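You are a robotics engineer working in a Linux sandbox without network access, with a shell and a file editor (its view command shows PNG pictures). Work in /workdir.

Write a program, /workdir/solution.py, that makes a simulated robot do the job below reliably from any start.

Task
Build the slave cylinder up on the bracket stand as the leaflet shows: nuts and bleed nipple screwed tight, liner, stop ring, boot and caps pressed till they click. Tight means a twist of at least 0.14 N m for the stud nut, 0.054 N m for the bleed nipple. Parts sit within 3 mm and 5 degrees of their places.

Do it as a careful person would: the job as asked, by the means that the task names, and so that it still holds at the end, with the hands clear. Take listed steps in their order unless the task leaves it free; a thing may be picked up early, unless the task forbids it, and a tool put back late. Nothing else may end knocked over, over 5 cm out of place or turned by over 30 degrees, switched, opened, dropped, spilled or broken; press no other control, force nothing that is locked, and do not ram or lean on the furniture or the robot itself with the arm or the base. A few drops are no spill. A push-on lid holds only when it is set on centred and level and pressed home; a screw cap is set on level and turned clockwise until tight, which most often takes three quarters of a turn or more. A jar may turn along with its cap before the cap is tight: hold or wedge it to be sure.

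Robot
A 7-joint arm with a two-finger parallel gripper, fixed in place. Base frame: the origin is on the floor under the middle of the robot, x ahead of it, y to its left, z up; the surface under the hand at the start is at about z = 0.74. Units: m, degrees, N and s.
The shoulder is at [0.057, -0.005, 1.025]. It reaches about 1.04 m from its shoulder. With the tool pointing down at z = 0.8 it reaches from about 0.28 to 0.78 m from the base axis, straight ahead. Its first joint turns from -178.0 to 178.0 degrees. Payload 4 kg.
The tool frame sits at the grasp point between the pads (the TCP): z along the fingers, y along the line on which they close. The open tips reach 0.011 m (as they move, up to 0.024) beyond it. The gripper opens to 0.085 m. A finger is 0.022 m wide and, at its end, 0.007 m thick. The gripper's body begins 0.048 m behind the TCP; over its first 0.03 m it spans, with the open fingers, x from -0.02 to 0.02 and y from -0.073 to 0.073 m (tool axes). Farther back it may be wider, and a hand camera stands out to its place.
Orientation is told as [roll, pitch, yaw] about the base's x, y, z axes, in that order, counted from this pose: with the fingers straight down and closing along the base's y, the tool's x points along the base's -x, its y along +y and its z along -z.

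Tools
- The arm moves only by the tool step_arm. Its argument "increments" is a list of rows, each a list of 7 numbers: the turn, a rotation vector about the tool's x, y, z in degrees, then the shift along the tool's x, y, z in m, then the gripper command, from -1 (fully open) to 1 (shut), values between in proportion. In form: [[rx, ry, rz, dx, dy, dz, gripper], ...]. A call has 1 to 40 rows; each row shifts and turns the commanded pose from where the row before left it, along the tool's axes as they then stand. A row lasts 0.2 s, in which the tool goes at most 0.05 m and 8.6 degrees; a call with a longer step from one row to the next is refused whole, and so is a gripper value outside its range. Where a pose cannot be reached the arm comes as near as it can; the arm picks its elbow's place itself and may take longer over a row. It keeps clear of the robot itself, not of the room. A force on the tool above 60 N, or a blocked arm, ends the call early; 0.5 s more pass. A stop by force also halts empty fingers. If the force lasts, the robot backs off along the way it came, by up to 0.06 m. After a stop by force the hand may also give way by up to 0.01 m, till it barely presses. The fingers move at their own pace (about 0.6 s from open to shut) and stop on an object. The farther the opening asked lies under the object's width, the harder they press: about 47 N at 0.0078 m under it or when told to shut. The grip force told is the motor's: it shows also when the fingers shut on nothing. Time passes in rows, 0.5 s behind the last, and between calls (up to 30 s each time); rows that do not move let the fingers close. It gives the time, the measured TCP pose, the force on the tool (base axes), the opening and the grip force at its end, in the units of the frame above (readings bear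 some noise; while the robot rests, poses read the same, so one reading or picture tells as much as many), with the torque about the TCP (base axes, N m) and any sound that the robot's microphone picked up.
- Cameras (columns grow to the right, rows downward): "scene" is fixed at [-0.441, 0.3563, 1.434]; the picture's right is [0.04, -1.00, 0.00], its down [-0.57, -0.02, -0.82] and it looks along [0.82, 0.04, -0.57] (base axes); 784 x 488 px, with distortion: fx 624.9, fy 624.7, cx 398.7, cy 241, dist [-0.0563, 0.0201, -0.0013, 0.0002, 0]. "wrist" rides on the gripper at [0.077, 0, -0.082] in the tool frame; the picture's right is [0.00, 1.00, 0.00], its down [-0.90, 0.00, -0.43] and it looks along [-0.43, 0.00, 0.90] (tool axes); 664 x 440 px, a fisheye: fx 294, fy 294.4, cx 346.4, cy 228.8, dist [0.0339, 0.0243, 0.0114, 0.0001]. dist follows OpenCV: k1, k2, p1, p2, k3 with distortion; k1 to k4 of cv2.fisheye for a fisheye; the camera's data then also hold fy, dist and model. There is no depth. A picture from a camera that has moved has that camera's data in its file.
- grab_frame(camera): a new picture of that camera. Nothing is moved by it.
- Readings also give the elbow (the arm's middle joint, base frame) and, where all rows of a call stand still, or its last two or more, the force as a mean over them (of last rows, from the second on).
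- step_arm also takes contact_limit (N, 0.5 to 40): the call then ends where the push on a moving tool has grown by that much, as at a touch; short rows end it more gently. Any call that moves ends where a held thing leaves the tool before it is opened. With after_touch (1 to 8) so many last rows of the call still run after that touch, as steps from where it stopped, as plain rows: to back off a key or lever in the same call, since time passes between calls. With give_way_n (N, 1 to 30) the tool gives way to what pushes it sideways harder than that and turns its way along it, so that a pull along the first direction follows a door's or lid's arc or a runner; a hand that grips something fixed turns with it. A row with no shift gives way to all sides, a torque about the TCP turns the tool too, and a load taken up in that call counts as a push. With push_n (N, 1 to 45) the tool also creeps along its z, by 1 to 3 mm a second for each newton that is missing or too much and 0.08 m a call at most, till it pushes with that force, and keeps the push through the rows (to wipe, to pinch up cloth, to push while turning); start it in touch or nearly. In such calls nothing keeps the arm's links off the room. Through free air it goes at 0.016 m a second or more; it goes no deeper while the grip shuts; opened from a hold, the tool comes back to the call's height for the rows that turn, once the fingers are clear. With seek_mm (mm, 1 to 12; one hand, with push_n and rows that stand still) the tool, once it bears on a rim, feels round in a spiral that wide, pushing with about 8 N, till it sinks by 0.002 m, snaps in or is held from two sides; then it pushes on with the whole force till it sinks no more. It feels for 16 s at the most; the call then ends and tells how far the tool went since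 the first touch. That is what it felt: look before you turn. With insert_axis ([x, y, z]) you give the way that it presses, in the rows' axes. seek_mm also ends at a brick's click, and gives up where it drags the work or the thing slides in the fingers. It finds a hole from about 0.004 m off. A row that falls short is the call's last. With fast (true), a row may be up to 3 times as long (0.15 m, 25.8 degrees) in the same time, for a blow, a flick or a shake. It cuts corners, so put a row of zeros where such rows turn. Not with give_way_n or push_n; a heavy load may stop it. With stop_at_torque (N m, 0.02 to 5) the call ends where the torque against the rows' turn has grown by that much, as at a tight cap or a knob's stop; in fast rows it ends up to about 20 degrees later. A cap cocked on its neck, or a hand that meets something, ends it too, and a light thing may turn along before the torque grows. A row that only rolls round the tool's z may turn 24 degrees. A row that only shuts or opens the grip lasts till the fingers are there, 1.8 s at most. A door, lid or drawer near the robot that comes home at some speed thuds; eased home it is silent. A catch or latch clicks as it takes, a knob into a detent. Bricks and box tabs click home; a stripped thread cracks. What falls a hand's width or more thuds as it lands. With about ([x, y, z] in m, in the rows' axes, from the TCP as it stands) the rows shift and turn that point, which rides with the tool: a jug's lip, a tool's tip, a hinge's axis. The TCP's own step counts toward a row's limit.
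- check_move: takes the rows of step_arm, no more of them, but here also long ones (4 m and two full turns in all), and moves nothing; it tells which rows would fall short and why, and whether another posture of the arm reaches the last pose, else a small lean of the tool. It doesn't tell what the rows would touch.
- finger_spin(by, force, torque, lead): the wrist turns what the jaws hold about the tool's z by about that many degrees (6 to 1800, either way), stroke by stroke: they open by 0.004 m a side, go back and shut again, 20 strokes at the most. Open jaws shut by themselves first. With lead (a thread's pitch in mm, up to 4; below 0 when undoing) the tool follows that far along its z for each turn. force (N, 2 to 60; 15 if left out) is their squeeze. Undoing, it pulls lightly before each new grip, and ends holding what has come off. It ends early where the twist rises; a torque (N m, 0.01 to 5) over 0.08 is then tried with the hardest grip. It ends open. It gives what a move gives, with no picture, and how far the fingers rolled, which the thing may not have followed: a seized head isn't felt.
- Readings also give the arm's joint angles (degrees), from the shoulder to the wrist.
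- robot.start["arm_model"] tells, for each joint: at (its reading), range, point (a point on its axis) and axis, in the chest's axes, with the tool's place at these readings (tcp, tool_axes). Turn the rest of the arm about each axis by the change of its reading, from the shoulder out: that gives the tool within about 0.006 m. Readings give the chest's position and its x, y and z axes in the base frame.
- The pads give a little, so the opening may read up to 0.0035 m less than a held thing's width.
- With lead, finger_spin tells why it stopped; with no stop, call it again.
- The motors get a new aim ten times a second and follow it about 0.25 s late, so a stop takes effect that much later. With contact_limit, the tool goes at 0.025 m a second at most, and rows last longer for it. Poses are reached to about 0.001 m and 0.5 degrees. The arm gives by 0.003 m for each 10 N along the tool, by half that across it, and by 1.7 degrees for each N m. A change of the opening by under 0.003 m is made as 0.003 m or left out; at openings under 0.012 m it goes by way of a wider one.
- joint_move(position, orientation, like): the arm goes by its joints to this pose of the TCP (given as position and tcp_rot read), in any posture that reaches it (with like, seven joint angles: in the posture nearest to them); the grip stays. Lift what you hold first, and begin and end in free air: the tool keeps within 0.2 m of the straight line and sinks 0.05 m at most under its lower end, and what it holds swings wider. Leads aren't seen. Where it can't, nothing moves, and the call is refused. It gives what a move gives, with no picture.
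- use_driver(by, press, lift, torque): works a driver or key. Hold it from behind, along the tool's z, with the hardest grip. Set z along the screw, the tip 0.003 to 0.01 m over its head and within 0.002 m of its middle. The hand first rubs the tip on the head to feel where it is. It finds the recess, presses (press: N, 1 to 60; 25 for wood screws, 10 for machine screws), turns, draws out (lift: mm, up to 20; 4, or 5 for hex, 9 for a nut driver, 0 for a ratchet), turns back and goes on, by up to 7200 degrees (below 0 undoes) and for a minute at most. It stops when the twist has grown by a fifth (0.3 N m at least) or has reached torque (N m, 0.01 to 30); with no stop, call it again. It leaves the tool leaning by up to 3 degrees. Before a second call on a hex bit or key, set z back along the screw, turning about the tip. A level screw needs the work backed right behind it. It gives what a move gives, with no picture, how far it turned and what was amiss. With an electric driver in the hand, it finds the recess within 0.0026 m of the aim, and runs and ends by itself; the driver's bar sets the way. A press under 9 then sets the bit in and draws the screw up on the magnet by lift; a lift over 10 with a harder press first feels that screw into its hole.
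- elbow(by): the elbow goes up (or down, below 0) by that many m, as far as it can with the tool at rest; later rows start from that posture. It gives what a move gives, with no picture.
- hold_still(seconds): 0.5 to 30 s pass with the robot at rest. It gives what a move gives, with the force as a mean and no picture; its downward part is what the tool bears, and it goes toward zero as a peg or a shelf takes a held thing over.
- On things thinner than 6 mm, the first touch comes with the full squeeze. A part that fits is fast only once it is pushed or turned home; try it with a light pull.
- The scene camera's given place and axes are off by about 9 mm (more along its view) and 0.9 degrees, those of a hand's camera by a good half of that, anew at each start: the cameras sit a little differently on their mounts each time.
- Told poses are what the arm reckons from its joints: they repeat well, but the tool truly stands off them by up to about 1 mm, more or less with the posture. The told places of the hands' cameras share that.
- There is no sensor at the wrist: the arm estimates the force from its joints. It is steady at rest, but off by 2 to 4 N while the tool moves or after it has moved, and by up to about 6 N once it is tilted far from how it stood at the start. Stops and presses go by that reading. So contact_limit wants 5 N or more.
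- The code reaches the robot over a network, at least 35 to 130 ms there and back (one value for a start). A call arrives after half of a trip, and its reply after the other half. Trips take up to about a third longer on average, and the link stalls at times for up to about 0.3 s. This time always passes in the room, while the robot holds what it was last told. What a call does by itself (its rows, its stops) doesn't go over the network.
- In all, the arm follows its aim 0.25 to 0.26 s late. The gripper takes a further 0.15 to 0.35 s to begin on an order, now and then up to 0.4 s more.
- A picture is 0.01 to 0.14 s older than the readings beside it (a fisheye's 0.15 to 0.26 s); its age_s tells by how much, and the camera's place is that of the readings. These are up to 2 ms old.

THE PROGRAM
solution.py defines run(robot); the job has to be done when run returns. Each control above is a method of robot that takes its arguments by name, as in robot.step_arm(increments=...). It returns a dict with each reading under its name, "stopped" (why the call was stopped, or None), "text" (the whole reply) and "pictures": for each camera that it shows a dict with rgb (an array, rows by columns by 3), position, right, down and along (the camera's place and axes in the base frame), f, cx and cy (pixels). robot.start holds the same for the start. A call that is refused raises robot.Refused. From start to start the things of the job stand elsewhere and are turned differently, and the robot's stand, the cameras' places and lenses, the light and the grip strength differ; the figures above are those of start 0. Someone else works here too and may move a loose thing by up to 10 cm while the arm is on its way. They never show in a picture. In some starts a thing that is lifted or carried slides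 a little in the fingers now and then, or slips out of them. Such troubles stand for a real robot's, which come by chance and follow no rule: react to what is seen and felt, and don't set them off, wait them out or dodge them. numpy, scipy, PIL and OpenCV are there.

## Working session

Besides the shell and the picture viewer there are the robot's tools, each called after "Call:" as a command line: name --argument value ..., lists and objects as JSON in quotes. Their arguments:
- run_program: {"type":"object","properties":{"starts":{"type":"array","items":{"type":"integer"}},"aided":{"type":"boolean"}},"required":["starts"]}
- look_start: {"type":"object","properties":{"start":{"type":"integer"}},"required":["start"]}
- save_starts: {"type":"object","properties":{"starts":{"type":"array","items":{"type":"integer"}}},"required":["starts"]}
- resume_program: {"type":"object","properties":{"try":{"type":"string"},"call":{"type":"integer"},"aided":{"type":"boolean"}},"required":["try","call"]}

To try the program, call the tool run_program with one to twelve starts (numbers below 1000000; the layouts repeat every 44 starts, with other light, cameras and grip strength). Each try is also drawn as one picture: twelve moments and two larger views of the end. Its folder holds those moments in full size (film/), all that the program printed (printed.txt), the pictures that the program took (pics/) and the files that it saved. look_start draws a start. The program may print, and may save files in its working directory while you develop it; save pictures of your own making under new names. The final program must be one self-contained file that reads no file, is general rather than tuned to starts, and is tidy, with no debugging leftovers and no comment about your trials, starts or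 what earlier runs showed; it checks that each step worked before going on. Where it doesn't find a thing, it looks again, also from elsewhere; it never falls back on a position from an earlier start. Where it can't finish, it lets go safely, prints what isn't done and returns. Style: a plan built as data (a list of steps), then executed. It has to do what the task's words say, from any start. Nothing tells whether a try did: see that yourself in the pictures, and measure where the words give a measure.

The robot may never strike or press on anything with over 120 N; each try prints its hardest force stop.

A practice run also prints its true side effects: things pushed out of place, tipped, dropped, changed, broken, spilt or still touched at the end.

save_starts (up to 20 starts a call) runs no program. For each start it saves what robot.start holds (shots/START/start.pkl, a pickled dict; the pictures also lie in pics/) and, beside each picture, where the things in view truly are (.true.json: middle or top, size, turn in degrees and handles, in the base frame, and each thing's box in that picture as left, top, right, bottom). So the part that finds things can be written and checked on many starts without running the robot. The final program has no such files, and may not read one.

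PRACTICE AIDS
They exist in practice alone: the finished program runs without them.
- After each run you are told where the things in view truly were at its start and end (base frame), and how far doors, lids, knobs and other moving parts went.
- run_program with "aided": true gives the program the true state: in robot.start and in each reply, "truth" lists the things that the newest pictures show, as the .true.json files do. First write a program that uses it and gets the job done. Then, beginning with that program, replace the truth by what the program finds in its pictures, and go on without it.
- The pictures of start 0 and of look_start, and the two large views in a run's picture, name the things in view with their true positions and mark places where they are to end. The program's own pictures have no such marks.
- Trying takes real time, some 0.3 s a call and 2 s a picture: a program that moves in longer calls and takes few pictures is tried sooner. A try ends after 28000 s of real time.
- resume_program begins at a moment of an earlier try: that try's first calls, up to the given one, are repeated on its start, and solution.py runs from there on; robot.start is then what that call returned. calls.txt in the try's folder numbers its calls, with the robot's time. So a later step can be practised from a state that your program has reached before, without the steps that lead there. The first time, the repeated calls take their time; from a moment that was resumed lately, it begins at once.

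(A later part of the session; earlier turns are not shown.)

```bash
cd /workdir; cat src/e_shape.py src/f_room.py src/g_find.py src/h_kinds.py
```

```text
# ---------------------------------------------------------------- shapes of the parts

def polygon(corners, spacing=2.):
    corners = vec(*corners)
    return joined([line(a, b, max(1, round(norm(b - a) / spacing))) for a, b in zip(corners, np.roll(corners, -1, 0))])


def hexagon(width, foot, top):
    """The edges of a hexagonal prism with flats toward y."""
    corners = [heading(a) * width / math.sqrt(3) for a in range(0, 360, 60)]
    return joined([polygon(corners + Z * level) for level in (foot, top)]
                  + [line(c + Z * foot, c + Z * top, round((top - foot) / 2)) for c in corners])


def flange(level):
    """The outline of the two-bolt flange with its holes."""
    rounds = [circle(Z * level, 25.3, 90)[0]] + [circle(vec(x, 0, level), 11.5, 30)[0] for x in STUDS]
    hull = cv2.convexHull(np.vstack(rounds)[:, :2].astype(np.float32))[:, 0]
    return joined([polygon([(x, y, level) for x, y in hull])] + [circle(vec(x, 0, level), 4.6, 14) for x in STUDS])


def helix(radius, heights):
    """A wire that rises by the given heights, a turn to each."""
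    turns = np.arange(0, len(heights) - 1, 1 / 30)
    a = 2 * np.pi * turns
    points = np.c_[radius * np.cos(a), radius * np.sin(a), np.interp(turns, range(len(heights)), heights)]
    return points, unit(np.gradient(points, axis=0))


class Shape:
    """A body whose section (radius, height above its foot) is turned about z, with further edge lines.

    Its frame lies on the axis at half its height. Core is a stretch (radius, from, to) that hides
    what is behind it without showing edges; wire is the radius of the lines, where they are wires.
    """

    def __init__(self, height, section=(), lines=None, core=None, wire=0.):
        self.height, self.wire = height, wire
        middle = vec(0, height / 2)
        self.lines = (lines[0] - Z * height / 2, lines[1]) if lines else (np.zeros((0, 3)),) * 2
        corners = vec(*section).reshape(-1, 2) - middle
        self.radius = max([*corners[:, 0], *norm(self.lines[0][:, :2])]) + wire
        solid = np.zeros((round(height * 4) + 9, round(self.radius * 4) + 9), np.uint8)
        for outline in [corners] * bool(section) + ([vec((0, core[1]), core[:2], core[::2], (0, core[2])) - middle] if core else []):
            cv2.fillPoly(solid, [(4 * (outline + middle + (0, 1))).round().astype(np.int32)], 1)
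        self.solid = cv2.erode(solid, np.ones((3, 3))) > 0
        along = unit(np.roll(corners, -1, 0) - corners)
        normals = along[:, ::-1] * (1, -1)
        rims, sides = [np.zeros((0, 7))], [np.zeros((0, 4))]
        for k, (corner, following) in enumerate(zip(corners, np.roll(corners, -1, 0))):
            if corner[0] > 0:
                count = max(14, round(corner[0] * 3))
                rims.append([(*corner, a, *normals[k - 1], *normals[k]) for a in np.arange(count) * 2 * np.pi / count])
            count = round(abs(following[1] - corner[1]) / 1.8)
            if normals[k, 0] > 0 and count:
                sides.append([(*point, *normals[k]) for point in line(corner, following, count)[0]])
        self.rims, self.sides = np.vstack(rims).T, np.vstack(sides).T
        r, h, a = self.rims[:3]
        self.hull = np.vstack([np.c_[r * np.cos(a), r * np.sin(a), h], self.lines[0] * (1 + wire / self.radius)])

    def outline(self, eye):
        """The points and tangents of the edges that show from eye."""
        distance, toward = norm(eye[:2]) + 1e-6, math.atan2(eye[1], eye[0])
        r, h, a, r1, h1, r2, h2 = self.rims
        out, up = distance * np.cos(a - toward) - r, eye[2] - h
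        first, second = r1 * out + h1 * up > 0, r2 * out + h2 * up > 0
        shown = (first != second) | (first & (r1 * r2 + h1 * h2 < .75))
        r, h, a = r[shown], h[shown], a[shown]
        edges = [(np.c_[r * np.cos(a), r * np.sin(a), h], np.c_[-np.sin(a), np.cos(a), 0 * a])]
        r, h, out, up = self.sides
        cosine = (r - up * (eye[2] - h) / out) / distance
        r, h, out, up, cosine = (column[abs(cosine) < 1] for column in (r, h, out, up, cosine))
        for a in (toward + np.arccos(cosine), toward - np.arccos(cosine)):
            edges.append((np.c_[r * np.cos(a), r * np.sin(a), h], np.c_[-up * np.cos(a), -up * np.sin(a), out]))
        points, tangents = self.lines
        aside = self.wire * unit(np.cross(tangents, eye - points))
        edges += [(points + aside, tangents), (points - aside, tangents)][:1 + bool(self.wire)]
        points, tangents = joined(edges)
        shown = ~self.hides(points, eye, np.geomspace(.8, 1.5 * self.radius + self.height / 2, 14))
        return points[shown], tangents[shown]

    def hides(self, points, eye, distances):
        """Which points have the body in their line of sight, at any of these distances from them."""
        way = points[:, None] + unit(eye - points)[:, None] * distances[:, None]
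        rows = np.clip(4 * way[..., 2] + 2 * self.height + 4.5, 0, len(self.solid) - 1).astype(int)
        columns = np.minimum(4 * norm(way[..., :2]) + .5, self.solid.shape[1] - 1).astype(int)
        return self.solid[rows, columns].any(1)


# ---------------------------------------------------------------- room for the hand

def prism(frame, x, y, top, radius=0., half_x=0., half_y=0., slope=0.):
    """An upright obstacle with a rounded box for its plan; with slope, its top rises from the table along y."""
    return (*frame((x, y, top)), *unit(frame.x[:2]), radius, half_x, half_y, slope)


def slab(frame, x0, x1, y0, y1, top):
    return prism(frame, (x0 + x1) / 2, (y0 + y1) / 2, top, 0, (x1 - x0) / 2, (y1 - y0) / 2)


def distances(points, prisms):
    """How far each point lies beside and above each prism."""
    x, y, top, cos, sin, radius, half_x, half_y, slope = np.asarray(prisms, np.float32).T[:, :, None]
    px, py, pz = np.asarray(points, np.float32).reshape(-1, 3).T
    along, across = (px - x) * cos + (py - y) * sin, (py - y) * cos - (px - x) * sin
    a, b = abs(along) - half_x, abs(across) - half_y
    beside = np.hypot(np.maximum(a, 0), np.maximum(b, 0)) + np.minimum(np.maximum(a, b), 0) - radius
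    above = pz - top
    if slope.any():
        on_slope = (pz - BOARD_LEVEL + BOARD_THICKNESS - slope * (across + half_y)) / np.hypot(1, slope)
        above = np.where(slope > 0, np.maximum(above, on_slope), above)
    return beside, above


@functools.lru_cache(60)
def hand_balls(gap):
    """Points on the hand's faces, and the margin that each needs for the spaces between them."""
    points, margins = [], []
    for number, block in enumerate(hand_blocks(gap)):
        spacing, margin = (3.5, 0) if number in (0, 1, 4, 5) else (7, 1) if number < 9 else (14, 6)
        cube = block.reshape(2, 2, 2, 3)
        counts = [math.ceil(norm(np.diff(cube, axis=k)).max() / spacing) + 1 for k in range(3)]
        shares = np.stack(np.meshgrid(*(np.linspace(0, 1, n) for n in counts)), -1).reshape(-1, 3)
        shares = shares[((shares == 0) | (shares == 1)).any(1)]
        points.append(np.einsum('na,nb,nc,abcd->nd', *(np.c_[1 - s, s] for s in shares.T), cube))
        margins.append(np.full(len(shares), margin))
    return np.vstack(points), np.concatenate(margins)


def nearness(tool, gap, prisms, load, reach):
    """For the hand's points and the prisms within reach of them: how far each point is beside and above each prism.

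    load is what the hand holds, as points in the tool frame.
    """
    points, margins = hand_balls(round(gap))
    if load is not None:
        points, margins = np.vstack([points, load]), np.r_[margins, np.ones(len(load))]
    points, prisms = tool(points), np.asarray(prisms)
    for low, high in ((-np.inf, 20), (20, 125), (125, np.inf)):
        near = points[:, 2] - margins < BOARD_LEVEL + high + reach
        if near.any():
            middle = points[near].mean(0)
            around = distances(middle, prisms)[0][:, 0] < norm(points[near] - middle).max() + margins.max() + reach
            group = prisms[around & (prisms[:, 2] > BOARD_LEVEL + low) & (prisms[:, 2] <= BOARD_LEVEL + high)]
            if len(group):
                yield np.array(distances(points[near], group)) - margins[near]


def clearance(tool, gap, prisms, load=None, enough=25.):
    """The least distance of the hand from the prisms."""
    return min([enough] + [pair.max(0).min() for pair in nearness(tool, gap, prisms, load, enough)])


def lift_needed(tool, gap, prisms, load=None, margin=.9):
    """How far the hand has to go up to clear the prisms by this margin."""
    return max([0] + [((margin - above) * (beside < margin)).max() for beside, above in nearness(tool, gap, prisms, load, margin)])


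def between(start, end, share):
    spin = Rotation.from_matrix(end.R @ start.R.T).as_rotvec(degrees=True)
    return start.nudged(share * np.r_[end.t - start.t, spin])


def raised(pose, height):
    """The pose lifted to at least this height, and drawn toward or away from the shoulder to stay in reach."""
    lifted = pose + Z * max(0, height - pose.t[2])
    outward = unit((pose.t - WRIST_TO_TCP * pose.z - SHOULDER) * (1, 1, 0))
    for shift in (0, -15, 15, -30, 30, -50, 50, -75, 75, -110, 110):
        if posture(lifted + outward * shift) is not None:
            return lifted + outward * shift
    return None


def board_prisms(board):
    """The bench, the wall beside it, the board and the holders on it, and the spanner."""
    return [slab(board, -900, 900, -900, 900, -BOARD_THICKNESS), slab(board, 660, 900, -900, 900, 900),
            slab(board, *BOARD, 0),
            *(prism(board, x, 35, 7.7, 0, 4.5, 29) for x in (-333, -277)),
            *(prism(board, x, y, 7.7, 6) for x in (-315, -265) for y in (-65, -120)),
            prism(board, -185, -80, 25, 24), prism(board, -240, -180, 25, 18), prism(board, -240, -180, 121, 10, 35),
            prism(board, 219, -110, 10, 11), prism(board, 219, 43, 12, 7.5), prism(board, 355, 45, 15, 11)]


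def stand_prisms(stand):
    """The stand with its bracket, bolt heads and studs."""
    return [slab(stand, *STAND_BASE, STAND_BASE_TOP), prism(stand, *BIG_BORE, 51),
            prism(stand, 52, -3, BRACKET_TOP, 54, 39), prism(stand, -77, 20, 74, 14), prism(stand, -2, 50, 74, 14),
            *(prism(stand, SMALL_BORE[0] + x, SMALL_BORE[1], STUD_TOP, 4) for x in STUDS)]


def locate_leaflet(views, board):
    """The prism of the leaflet, which leans back from a foot line behind the board."""
    box, pixel = (-560, 620, 90, 300), 3
    table, white, shown = board(grid(box, pixel) - Z * BOARD_THICKNESS), 0, 0
    for view in views:
        colours, seen = plan_view(view, view.tones, table)
        white, shown = white + seen * ((colours[..., 1] > .15) & (colours[..., 1] + colours[..., 2] > .1)), shown + seen
    sheet = cv2.morphologyEx((white > .6 * shown).astype(np.uint8), cv2.MORPH_CLOSE, np.ones((5, 9)))
    count, labels, stats, _ = cv2.connectedComponentsWithStats(sheet)
    if count < 2:
        return slab(board, -560, 620, 300, 500, 240)
    sheet = labels == 1 + stats[1:, cv2.CC_STAT_AREA].argmax()
    columns = np.flatnonzero(sheet.any(0))
    front = np.c_[columns, sheet.argmax(0)[columns]] * pixel + box[::2]
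    best = None
    for yaw in np.arange(-30, 30.1, .5):
        along, across = (front @ turn(Z * yaw)[:2, :2]).T
        foot = np.percentile(across, 5)
        on_line = abs(across - foot) < 4
        if best is None or on_line.sum() > best[0]:
            best = on_line.sum(), yaw, foot, along[across < foot + 25]
    _, yaw, foot, along = best
    return prism(board * Pose(R=turn(Z * yaw)), (along.min() + along.max()) / 2, foot + 97, 240, 0, np.ptp(along) / 2 + 12, 100, 1.5)


# ---------------------------------------------------------------- finding the parts

@dataclass
class Sighting:
    """A part's pose as fitted to pictures: score sums the evidence, quality is its mean, lead is over other attitudes."""
    pose: Pose
    attitude: str
    score: float = 0.
    quality: float = 0.
    lead: float = 0.


FREEDOM = {'standing': moves(0, 1, 5), 'lying': lambda pose: np.vstack([moves(0, 1, 5)(pose), [0, 0, 0, *pose.z]]),
           'leaning': moves(0, 1, 2, 3, 4, 5)}


def rate(shape, views, pose, shifts=np.zeros((1, 3))):
    """The evidence of the views for the shape at this pose after each shift, and the edge points in sight."""
    score = count = 0
    for view in views:
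        points, tangents = shape.outline(pose.local(view.pose.t))
        evidence, seen = view.support(pose(points), tangents @ pose.R.T, shifts)
        score, count = score + evidence, count + seen
    return score, count


def colour_peaks(kind, views, board, count):
    """The places where the views show most of a patch of the part's colour and size: (place, how much)."""
    box, pixel = (-480, 560, -280, 190), 2.5
    places = grid(box, pixel)
    x, y = places[..., 0], places[..., 1]
    places[..., 2] = kind.patch[2] - BOARD_THICKNESS * ((x < BOARD[0]) | (x > BOARD[1]) | (y < BOARD[2]) | (y > BOARD[3]))
    places, like, weight = board(places), 0, .3
    tone = vec(*kind.tone[:2]) * (1, .45)
    for view in views:
        tones, shown = plan_view(view, view.tones, places)
        shown = shown * np.minimum(1, (300 / norm(places - view.pose.t)) ** 4)
        off = norm(tones[..., :2] * (1, .45) - tone) / norm(tone)
        like = like + shown * np.exp(-3 * off ** 2) * (tones[..., 2] > kind.tone[2]) * (tones[..., 2] < kind.tone[3])
        weight = weight + shown
    inner, outer, _ = kind.patch
    radius = norm(grid((-outer - 10, outer + 11, -outer - 10, outer + 11), pixel))
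    patch, rest = (radius >= inner) & (radius <= outer), (radius < inner - 4) | ((radius > outer + 4) & (radius < outer + 10))
    response = cv2.filter2D(like / weight, -1, patch / patch.sum() - rest / rest.sum())
    peaks = []
    for _ in range(count):
        peak = places[np.unravel_index(response.argmax(), response.shape)]
        if response.max() > .05:
            peaks.append((peak, response.max()))
        response[norm(places - peak) < 10 + outer / 2] = 0
    return peaks


def attitudes(kind, place, board, supports):
    """The ways in which a part may rest near this place: (attitude, pose)."""
    shape = kind.shape
    beside, above = (column[:, 0] for column in distances(place * (1, 1, 0), supports))
    near = beside < shape.radius + 8
    covered = max(-above[beside < -shape.radius - 8])
    levels = {round(level, 1) for level in -above[near] if covered - .1 < level < BOARD_LEVEL + BRACKET_TOP + 1}
    ends = (0, 180) if kind.ends else (0,)
    ways = [('standing', level, tilt, X) for level in levels for tilt in ends]
    if kind.rolls:
        ways += [('lying', level, 90, heading(a)) for level in levels for a in range(0, 180 * len(ends), 15)]
    ways += [('leaning', level, tilt, heading(a)) for level in levels for tilt in kind.rocks for a in range(0, 360, 30)]
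    u, v, _ = board.local(place)
    edges = ((BOARD[0] - u, -board.x), (u - BOARD[1], board.x), (BOARD[2] - v, -board.y), (v - BOARD[3], board.y))
    for beyond, outward in edges:
        if -8 < beyond < shape.radius + 8 and kind.leans:
            ways += [('leaning', BOARD_LEVEL - BOARD_THICKNESS, tilt - end, outward) for tilt in kind.leans for end in ends]
    for attitude, level, tilt, toward in ways:
        tipped = turn(np.cross(Z, toward) * tilt) @ axes(Z, toward)
        height = level - (shape.hull @ tipped[2]).min()
        for spin in kind.spins if attitude != 'lying' or shape.wire else (90,):
            yield attitude, Pose((*place[:2], height), tipped @ turn(Z * spin))


def refine(shape, views, attitude, pose):
    pose = fit_pose(views, shape.outline, pose, FREEDOM[attitude], (3, 2, 2))
    score, count = rate(shape, views, pose)
    return Sighting(pose, attitude, score[0], score[0] / max(count, 25))


def examine(kind, views, place, reach, board, supports):
    """The best of all ways in which the part may rest within reach of this place."""
    pixel = min(norm(view.pose.t - place) for view in views) / 200
    shifts, trials = grid((-reach, reach + .1, -reach, reach + .1), pixel).reshape(-1, 3), []
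    for attitude, pose in attitudes(kind, place, board, supports):
        scores, _ = rate(kind.shape, views, pose, shifts)
        trials.append((scores.max(), attitude, pose + shifts[scores.argmax()]))
    trials.sort(key=lambda trial: -trial[0])

    def alike(first, second):
        apart = angle(first.z, second.z)
        return (apart if kind.ends else min(apart, 180 - apart)) < 35

    others = [trial for trial in trials if not alike(trial[2], trials[0][2])]
    fits = [refine(kind.shape, views, attitude, pose) for _, attitude, pose in trials[:5] + others[:3]]
    best = max(fits, key=lambda fit: fit.score - (3 + .08 * abs(fit.score)) * (fit.attitude == 'leaning'))
    best.lead = best.score - max([fit.score for fit in fits if not alike(fit.pose, best.pose)], default=-99)
    return best


# ---------------------------------------------------------------- the parts

ALL_ROUND, SLOPES, FLATS = range(0, 360, 10), (24, 36, 48, 60), range(0, 360, 60)


@dataclass
class Grip:
    """A part is gripped between two heights above its foot, across its width, the jaws sent squeeze under that.

    spins: the turns about its axis, from closing along its y, at which the jaws may close.
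    """
    zone: tuple
    width: float
    squeeze: float = 3.
    spins: tuple = ALL_ROUND


@dataclass(eq=False)
class Kind:
    """What a part looks like, how it may rest and how it is gripped.

    tone: its redness and blueness and its least and most brightness, against the board.
    patch: the inner and outer radius and the height of what shows that colour.
    ends: its two ends differ. rolls: it may lie on its side. leans: tilts at which it may lean on the board's edge.
    rocks: a tilt at which it rests on its own rim. spins: the turns about its axis that look different.
    plain: the least quality of a sighting. keyed: it fits one way round only. blocks: its prisms as it stands upright.
    """
    name: str
    shape: Shape
    grip: Grip
    tone: tuple
    patch: tuple
    ends: bool = False
    rolls: bool = False
    leans: tuple = ()
    rocks: tuple = ()
    spins: tuple = (0,)
    plain: float = .2
    count: int = 1
    keyed: bool = False
    blocks: tuple = ()


def tube(height, inner, outer):
    return Shape(height, [(inner, 0), (outer, 0), (outer, height), (inner, height)])


STEEL, RUBBER = (-.16, .23, -.45, 2), (-.15, .26, -3, -.3)
BOSS = vec(0, -33, 70.4)

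GASKET = Kind('gasket', Shape(1.6, lines=joined([flange(1.6), circle(Z * 1.6, 19.7, 50)])),
              Grip((0, 1.6), 50.5, 2.5, (-15, -8, 0, 8, 15, 165, 172, 180, 188, 195)),
              (-.53, .09, -.5, 2), (19, 26, 9), spins=ALL_ROUND, keyed=True, blocks=((0, 0, 1.6, 25.3), (2, 0, 1.6, 13, 38)))
LINER = Kind('liner', tube(16, 35.6, 40), Grip((6, 16), 79.6, 4), STEEL, (35, 40, 15), leans=(9, 14, 19))
BARREL = Kind('barrel',
              Shape(82.4, [(0, 0), (18.2, 0), (18.2, 82.4), (15.1, 82.4), (15.1, 74.4), (12.8, 74.4), (12.8, 6), (0, 6)],
                    joined([flange(59.2), circle(BOSS, 8.5, 22), circle(BOSS, 5, 14),
                            *(line(vec(x, 28, 65), vec(x, 48, 65), 10) for x in (-4, 4))]), core=(25, 52, 59)),
              Grip((68, 82), 37, 8, (70, 80, 90, 100, 110, 250, 260, 270, 280, 290)),
              (-.17, .12, -.6, 2), (12, 26, 66), spins=ALL_ROUND, plain=.03, keyed=True,
              blocks=((0, 0, 82.4, 18.2), (0, 0, 59.2, 25), (2, 0, 59.2, 14, 38), (0, -27, 70.4, 8.5, 0, 6), (0, 33, 71, 7, 0, 10)))
WASHER = Kind('washer', tube(2.5, 4.5, 9.5), Grip((0, 2.5), 19), (-.13, -.08, -.3, 2), (0, 9, 9), count=2)
NUT = Kind('nut', Shape(6.4, lines=joined([hexagon(13, 0, 6.4), circle(Z * 6.4, 4, 14)]), core=(6.5, 0, 6.4)),
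           Grip((0, 6.4), 13, 4, FLATS), (-.12, .2, -.7, 2), (0, 7, 12), rolls=True, spins=range(0, 60, 10), count=2, plain=.05)
SPRING = Kind('spring', Shape(34, lines=helix(10.8, (.8, 2.4, 9.7, 17, 24.3, 31.6, 33.2)), wire=.7), Grip((14, 34), 23.5),
              (-.09, .14, -1.2, 2), (0, 13, 17), rolls=True, spins=FLATS, plain=.0)
SEAL = Kind('cup seal', Shape(10, [(0, 4), (9.8, 4), (10.5, 0), (12.1, 0), (12, 4.7), (11.6, 10), (0, 10)]), Grip((1, 10), 24),
            RUBBER, (0, 12, 8), ends=True, rolls=True, leans=SLOPES, plain=.08)
PISTON = Kind('piston', Shape(26, [(0, 0), (11.9, 0), (12.4, .6), (12.4, 7), (10.8, 7), (10.8, 15.1), (12.4, 15.1), (12.4, 26),
                                   (6.9, 26), (4.5, 20), (4.5, 14), (0, 14)]), Grip((15, 26), 24.6, 4),
              STEEL, (0, 12, 22), ends=True, rolls=True, leans=SLOPES, plain=.1)
RING = Kind('stop ring', tube(8, 7.7, 14.7), Grip((0, 8), 29.2), (.03, -.52, -1.2, 2), (0, 14, 8), rolls=True, leans=SLOPES)
NIPPLE = Kind('bleed nipple',
              Shape(28, [(0, 0), (3, 0), (4.5, 2), (4.5, 9.4), (0, 9.4), (0, 18.8), (2.4, 18.8), (2.4, 22.4), (3.3, 24),
                         (3.3, 26.2), (1.8, 28), (0, 28)], hexagon(11.8, 9.4, 18.8), core=(5.9, 9.4, 18.8)),
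              Grip((10, 18.5), 13, 5, range(0, 360, 30)), (-.1, -.2, -.9, 2), (0, 8, 8), ends=True, rolls=True, spins=(0, 30), plain=.0,
              blocks=((0, 0, 18.8, 6.5), (0, 0, 28, 3.3)))
CAP = Kind('red cap', Shape(12, [(0, 9), (4.1, 9), (4.1, 0), (6.2, 0), (6.2, 9.9), (4.6, 12), (0, 12)]), Grip((1, 10), 12.5),
           (.85, .18, -2.5, 2), (0, 7, 8), ends=True, rolls=True, leans=SLOPES, rocks=(135,))
ROD = Kind('rod', Shape(74, [(0, 0), (3.9, 0), (3.9, 74), (0, 74)]), Grip((54, 74), 8, 5), (-.13, .17, -.45, 2), (0, 4, 73), plain=.0)
BOOT = Kind('boot', Shape(36, [(18.5, 0), (21.9, 0), (21.9, 10.1), (21.1, 13.4), (19.5, 16.4), (17, 22.2), (13.4, 29), (7.9, 32.2),
                               (7.9, 36), (4.1, 36), (4.1, 30), (18.5, 10)]), Grip((1, 10), 43.8),
            RUBBER, (0, 21, 14), ends=True, leans=(14, 24, 34))
TIP = Kind('blue tip', Shape(16, [(0, 10), (4.1, 10), (4.1, 0), (7.4, 0), (7.8, 11.8), (6.6, 15), (0, 16)]), Grip((2, 12), 15.5),
           (-.66, .72, -1.5, 2), (0, 8, 10), ends=True, rolls=True, leans=SLOPES, rocks=(134, 170))
PLAINEST_FIRST = (GASKET, LINER, BARREL, BOOT, RING, CAP, TIP, PISTON, SEAL, WASHER, SPRING, ROD, NIPPLE, NUT)
```

```bash
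cd /workdir; cat src/i_cell.py src/j_grasp.py
```

```text
# ---------------------------------------------------------------- getting about and looking

CAMERA = vec(78, 0, -82)
SURVEY = ((-210, -60, 220, 180), (-210, -60, 220, 90), (60, -40, 170, 90),
          (300, -20, 220, 90), (400, -60, 220, 0), (300, -130, 220, -50))
SURVEY_AGAIN = ((-300, -110, 170, 130), (-130, -140, 170, 0), (-60, 20, 190, 180), (110, 20, 190, 0), (60, -170, 170, 180),
                (260, -150, 150, 180), (420, -150, 150, 90), (400, 20, 150, 90))
LOOKS = np.array([turn(heading(way) * tilt) @ axes(-Z, heading(side)) for side in range(0, 360, 15)
                  for tilt, ways in ((0, 1), (12, 8), (24, 12), (36, 12)) for way in range(0, 360, 360 // ways)])


@dataclass(eq=False)
class Part:
    """A part: where it was last seen, where something else was taken for it, and its place on the stand once it is there."""
    kind: Kind
    seen: Sighting = None
    mistaken: list = field(default_factory=list)
    seat: Pose = None

    def prisms(self):
        pose, shape = self.seen.pose, self.kind.shape
        foot = pose * Pose(-Z * shape.height / 2)
        if self.kind.blocks and pose.z[2] > .9:
            return [prism(foot, *block) for block in self.kind.blocks]
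        rise = abs(pose.z[2])
        run = math.sqrt(max(0, 1 - rise ** 2))
        frame = Pose(pose.t, axes(Z, pose.z + 1e-6 * X))
        top = shape.height / 2 * rise + shape.radius * run
        return [prism(frame, 0, 0, top, shape.radius * rise, shape.height / 2 * run, shape.radius * (1 - rise))]


class Cell:
    """The robot at the bench, with what it has seen of the bench."""

    def __init__(self, robot):
        self.arm = Arm(robot)
        self.mount, self.wood = Pose(), 0
        self.board = self.stand = self.leaflet = self.load = None
        self.parts = [Part(kind) for kind in PLAINEST_FIRST for _ in range(kind.count)]

    def supports(self):
        return board_prisms(self.board) + stand_prisms(self.stand)

    def prisms(self, *without):
        parts = [part for part in self.parts if part.seen and part not in without]
        return self.supports() + [self.leaflet] + [p for part in parts for p in part.prisms()]

    def look(self):
        view = View(self.arm.picture(), self.arm.pose, self.arm.gap, self.mount)
        view.board, view.wood = self.board, self.wood
        return view

    def go(self, *goals, **options):
        if not self.arm.move(*goals, **options):
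            raise Trouble(f'a move was stopped: {self.arm.stopped}')

    def travel(self, goal, opening=None):
        """Goes to a pose in free air by the lowest way that clears everything."""
        arm, prisms, start = self.arm, self.prisms(), self.arm.aim
        opening = opening or arm.opening
        gap = max(arm.gap, opening)

        def clear(poses, gap, margin):
            return all(clearance(pose, gap, prisms, self.load) > margin for pose in poses)

        def straight(low, high, gap):
            count = math.ceil(max(norm(high.t - low.t) / 8, angle(high.x, low.x) / 4, angle(high.z, low.z) / 3, 1))
            margin = min(4, clearance(low, gap, prisms, self.load) - .5)
            return clear((between(low, high, (k + 1) / count) for k in range(count)), gap, margin)

        if norm(goal.t - start.t) < 70 and max(angle(goal.x, start.x), angle(goal.z, start.z)) < 20 and straight(start, goal, gap):
            return self.go(opening, goal, still=2)
        for height in BOARD_LEVEL + vec(0, 75, 110, 145, 180, 220, 270, 330):
            up, over = raised(start, height), raised(goal, height)
            if up is None or over is None:
                continue
            first, last = posture(up), posture(over)
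            count = math.ceil((abs(last - first) / (2, 2, 3, 3, 5, 5, 10)).max()) + 2
            if (clear(map(tool_pose, np.linspace(first, last, count)), gap, 18)
                    and straight(start, up, arm.gap) and straight(goal, over, opening if self.load is None else gap)):
                if norm(up.t - start.t) > 1:
                    self.go(up)
                if not arm.swing(over):
                    raise Trouble(f'a move was stopped: {arm.stopped}')
                return self.go(opening, goal, still=2)
        raise Trouble('there is no clear way')

    def viewpoint(self, target, side=None, standoff=55., past=()):
        """A tool pose that shows the target from near, the camera toward side if that is given."""
        options, prisms, screens = [], self.prisms(), self.prisms(*past)
        tilts = np.degrees(np.arccos(np.minimum(1, -LOOKS[:, 2, 2])))
        toward = unit(LOOKS @ (CAMERA - Z * standoff))
        costs = tilts / 25 + np.arccos(np.clip(LOOKS[:, :, 0] @ self.arm.aim.x, -1, 1)) / 3
        if side is not None:
            costs += 5 * np.arccos(np.clip(toward @ unit(side), -1, 1))
        for farther in (0, 20, 45, 80, 130, 200):
            options += [(cost + farther / 25, R, standoff + farther) for cost, R in zip(costs, LOOKS)]
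        for _, R, distance in sorted(options, key=lambda option: option[0]):
            pose = Pose(target - R[:, 2] * distance, R)
            sight = target + unit(pose(CAMERA) - target) * np.arange(14, 140, 7)[:, None]
            if (posture(pose) is not None and np.maximum(*distances(sight, screens)).min() > 0
                    and clearance(pose, WIDE, prisms, self.load) > 12):
                return pose
        raise Trouble('there is no place to look from')

    def look_down(self, frame, x, y, height, side):
        """A picture from high above a place of the frame, the camera toward side."""
        pose = raised(Pose(frame((x, y, height)), axes(-Z, frame.R @ heading(side))), 0)
        if pose is None:
            pose = raised(Pose(frame((x, y, height)), axes(-Z, frame.R @ heading(side / 2))), 0)
        if self.leaflet:
            self.travel(pose, WIDE)
        elif self.arm.swing(pose):
            self.go(WIDE, pose)
        else:
            raise Trouble(f'a move was stopped: {self.arm.stopped}')
        return self.look()

    def survey(self):
        """Finds the stand, then calibrates the camera on board and stand, and returns the views."""
        arm = self.arm
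        stand, _ = locate_stand(View(arm.reply['pictures']['wrist'], arm.pose, arm.gap, self.mount))
        for attempt in range(6):
            side = min((0, 180), key=lambda b: angle(stand.R @ heading(b), arm.pose.x))
            view = self.look_down(stand, 30, -60, 280, side)
            expected, (stand, share) = stand, locate_stand(view)
            if share > .15 and norm(stand.t - expected.t) < 40:
                break
            if share < .1:
                stand = Pose((*heading(50 - 50 * (attempt % 3))[:2] * 550, BOARD_LEVEL), turn(Z * (-40 - 50 * (attempt % 3))))
        else:
            raise Trouble('the stand is not to be seen')
        views = [view] + [self.look_down(stand, *place) for place in SURVEY]
        self.mount, self.board, self.stand = calibrate(views, self.mount, stand, stand)
        if min(match(views, board_edges, self.board), match(views, stand_edges, self.stand)) < .45:
            raise Trouble('board and stand do not fit their outlines')
        self.wood = wood_colour(views, self.board)
        for view in views:
            view.board, view.wood = self.board, self.wood
        self.leaflet = locate_leaflet(views, self.board)
        return views

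    def search(self, part, views):
        """The best sighting of the part in the views, at a place that no other part takes."""
        kind, found = part.kind, []
        taken = [p for other in self.parts if other is not part and other.seen for p in other.prisms()] + [self.leaflet]
        peaks = [(peak, likeness) for peak, likeness in colour_peaks(kind, views, self.board, 6)
                 if np.maximum(*distances(peak - 3 * Z, taken)).min() > -1
                 and not any(norm((peak - place)[:2]) < 15 for place in part.mistaken)]
        for reach, (peak, likeness) in [(10, peak) for peak in peaks] + [(10 + kind.shape.height / 3, peak) for peak in peaks[:1]]:
            showing = sorted((view for view in views if view.sees(peak)), key=lambda view: norm(view.pose.t - peak))
            seen = showing and examine(kind, showing[:3], peak, reach, self.board, self.supports())
            if seen and seen.quality > kind.plain - .1:
                found.append((seen.quality + 2 * likeness, seen))
                if seen.quality > 2 * kind.plain + .05:
                    break
        return max(found, key=lambda pair: pair[0], default=(0, None))[1]

    def find(self, part):
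        """Looks for a part: around its last place, then all over the bench from two sets of viewpoints."""
        rounds = [SURVEY, SURVEY_AGAIN]
        if part.seen:
            x, y, _ = self.board.local(part.seen.pose.t)
            rounds.insert(0, [(x, min(y, 0), 150, side) for side in (0, 90, 180)])
        part.seen = None
        for places in rounds:
            views = [self.look_down(self.board, *place) for place in places]
            part.seen = self.search(part, views)
            if part.seen:
                return
        raise Trouble(f'the {part.kind.name} is not to be seen')

    def inspect(self, part):
        """Looks at a part from near, and from more sides till it is plain how it rests. False if it is not there."""
        kind, views = part.kind, []
        along = unit(part.seen.pose.z * (1, 1, 0) + 1e-3 * self.arm.aim.x)
        first = None if part.seen.attitude == 'standing' else along + Z
        for side in (first, Z - along, np.cross(along, Z) + Z / 2, np.cross(Z, along) + Z / 2):
            top = part.seen.pose.t + Z * max(0, kind.shape.height / 2 - 15)
            self.travel(self.viewpoint(top, side, 45, past=[part]), WIDE)
            views.append(self.look())
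            seen = examine(kind, views, part.seen.pose.t, 6, self.board, self.supports())
            if seen.quality < kind.plain:
                if len(views) > 1:
                    return False
                continue
            part.seen = seen
            if seen.lead > 12 and (seen.attitude == 'standing' or len(views) > 1):
                break
        return seen.quality >= kind.plain

    def locate(self, part):
        """Makes sure where a part is and how it rests."""
        for _ in range(4):
            if part.seen:
                if self.inspect(part):
                    return
                part.mistaken.append(part.seen.pose.t)
            self.find(part)
        raise Trouble(f'the {part.kind.name} is not to be made out')


# ---------------------------------------------------------------- choosing a grasp

HOVER = 16.


@dataclass
class Goal:
    """Where a part is to go: poses that will do, and the least and most height above them at which it may be let go."""
    poses: list
    drop: tuple


@dataclass
class Grasp:
    """A way to take a part to a goal: the tool's pose in the part's frame, and the part's pose where it is let go."""
    cost: float
    hold: Pose
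    opening: float
    release: Pose


def spun(degrees):
    return Pose(R=turn(Z * degrees))


def tilt(pose):
    """How far the fingers point away from straight down."""
    return angle(pose.z, -Z)


@functools.cache
def holds(kind, lean):
    """The tool poses in a part's frame, leaning so far about its y, with enough of it between the pads: (cost, pose)."""
    grip, found = kind.grip, []
    tip, length = tip_reach(grip.width), grip.zone[1] - grip.zone[0]
    zone = Z * (np.linspace(*grip.zone, 31)[:, None] - kind.shape.height / 2)
    R = turn(Y * lean) @ FINGERS_DOWN
    depths = np.arange(2.5 - length / 2, length / 2 + 4.6, max(.7, length / 10))
    for aside, depth in itertools.product((0, -3, 3, -6, 6, -8, 8), depths):
        hold = Pose(zone.mean(0) - R @ (aside, 0, tip - depth), R)
        x, _, z = hold.local(zone).T
        share = np.clip(np.minimum(11 - abs(x), tip - z) / 3.5, 0, 1).mean()
        if share > .24:
            found.append((3 * (1 - share) + abs(aside) / 8 + abs(depth) / 40, hold))
    return found


def strain(tool, rise):
    """What it costs the arm to stand at this pose and that much above it; None where it cannot."""
    postures = [posture(tool), posture(tool + Z * rise)]
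    if all(q is not None for q in postures):
        return max(max(0, 45 - q[3]) / 10 + max(0, abs(q[6]) - 120) / 60 + max(0, q[5] - 100) / 10 for q in postures)


def taking(part, tool, fixed, loose):
    """What it costs to bring the hand round a part at this pose, and the opening for that; None where it cannot be done."""
    grip = part.kind.grip
    if clearance(tool, grip.width, fixed, enough=1) < .9:
        return None
    for spare in (12, 8, 5):
        opening = min(WIDE, grip.width + spare)
        room = clearance(tool, opening, loose, enough=7)
        if room > 1.5 + spare / 4 and clearance(tool, opening, fixed + part.prisms(), enough=1) > .9:
            return (7 - room) / 4 + (12 - spare) / 6, opening


def letting_go(kind, hold, places, drop, prisms):
    """The least cost of letting a part go over one of the places, (cost, pose), and its pose then; or None."""
    (least, most), best, failures = drop, None, 0
    for cost, pose in places:
        if failures > 7 or (best and cost > best[0] - .3):
            break
        tool = pose * hold + Z * least
        lift = lift_needed(tool, min(WIDE, kind.grip.width + 6), prisms)
        if lift <= most - least:
            lift = max(lift, lift_needed(tool, kind.grip.width, prisms))
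        cost += lift / (most - least + 1)
        if lift <= most - least and (best is None or cost < best[0]):
            best = cost, pose + Z * (least + lift)
        else:
            failures += 1
    return best


def choose_grasp(part, goal, fixed, loose):
    """The best grasp that takes a part from where it rests to the goal, or None."""
    kind, pose, options = part.kind, part.seen.pose, []
    floor = pose(kind.shape.hull)[:, 2].min() - 7
    tips = vec(*[(x, y * kind.grip.width / 2, tip_reach(kind.grip.width)) for x in (-11, 11) for y in (-1, 1)])

    @functools.cache
    def places(lean, keyed):
        tools = [(place, place * spun(keyed) * holds(kind, lean)[0][1]) for place in goal.poses]
        costs = [(strain(tool, goal.drop[1] + HOVER + 20), tilt(tool), place) for place, tool in tools if tilt(tool) < 95]
        return sorted(((cost + (lean / 35) ** 2, place) for cost, lean, place in costs if cost is not None), key=lambda pair: pair[0])

    @functools.cache
    def release(lean, keyed, hold):
        return letting_go(kind, spun(keyed) * hold, places(lean, keyed), goal.drop, fixed + loose)

    for lean, spin in itertools.product(range(-170, 181, 10), kind.grip.spins):
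        turned, keyed = pose * spun(spin), spin * kind.keyed
        tool = turned * holds(kind, lean)[0][1]
        cost = strain(tool, HOVER + kind.shape.height) if tilt(tool) < 66 and places(lean, keyed) else None
        if cost is not None:
            cost += (tilt(tool) / 30) ** 2 + 2 * abs(tool.y[2]) + places(lean, keyed)[0][0]
            options += [(cost + more, lean, spin, hold) for more, hold in holds(kind, lean) if turned(hold(tips))[:, 2].min() > floor]
    best, patience = None, 150
    for cost, lean, spin, hold in sorted(options, key=lambda option: option[0]):
        if best and (cost > best.cost - .3 or patience < 0):
            break
        keyed = spin * kind.keyed
        if release(lean, keyed, hold):
            effort, place = release(lean, keyed, hold)
            cost += effort - places(lean, keyed)[0][0]
            if best is None or cost < best.cost - .3:
                patience -= best is not None
                take = taking(part, pose * spun(spin) * hold, fixed, loose)
                if take and (best is None or cost + take[0] < best.cost):
                    best = Grasp(cost + take[0], spun(spin) * hold, take[1], place * spun(keyed - spin))
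    return best
```

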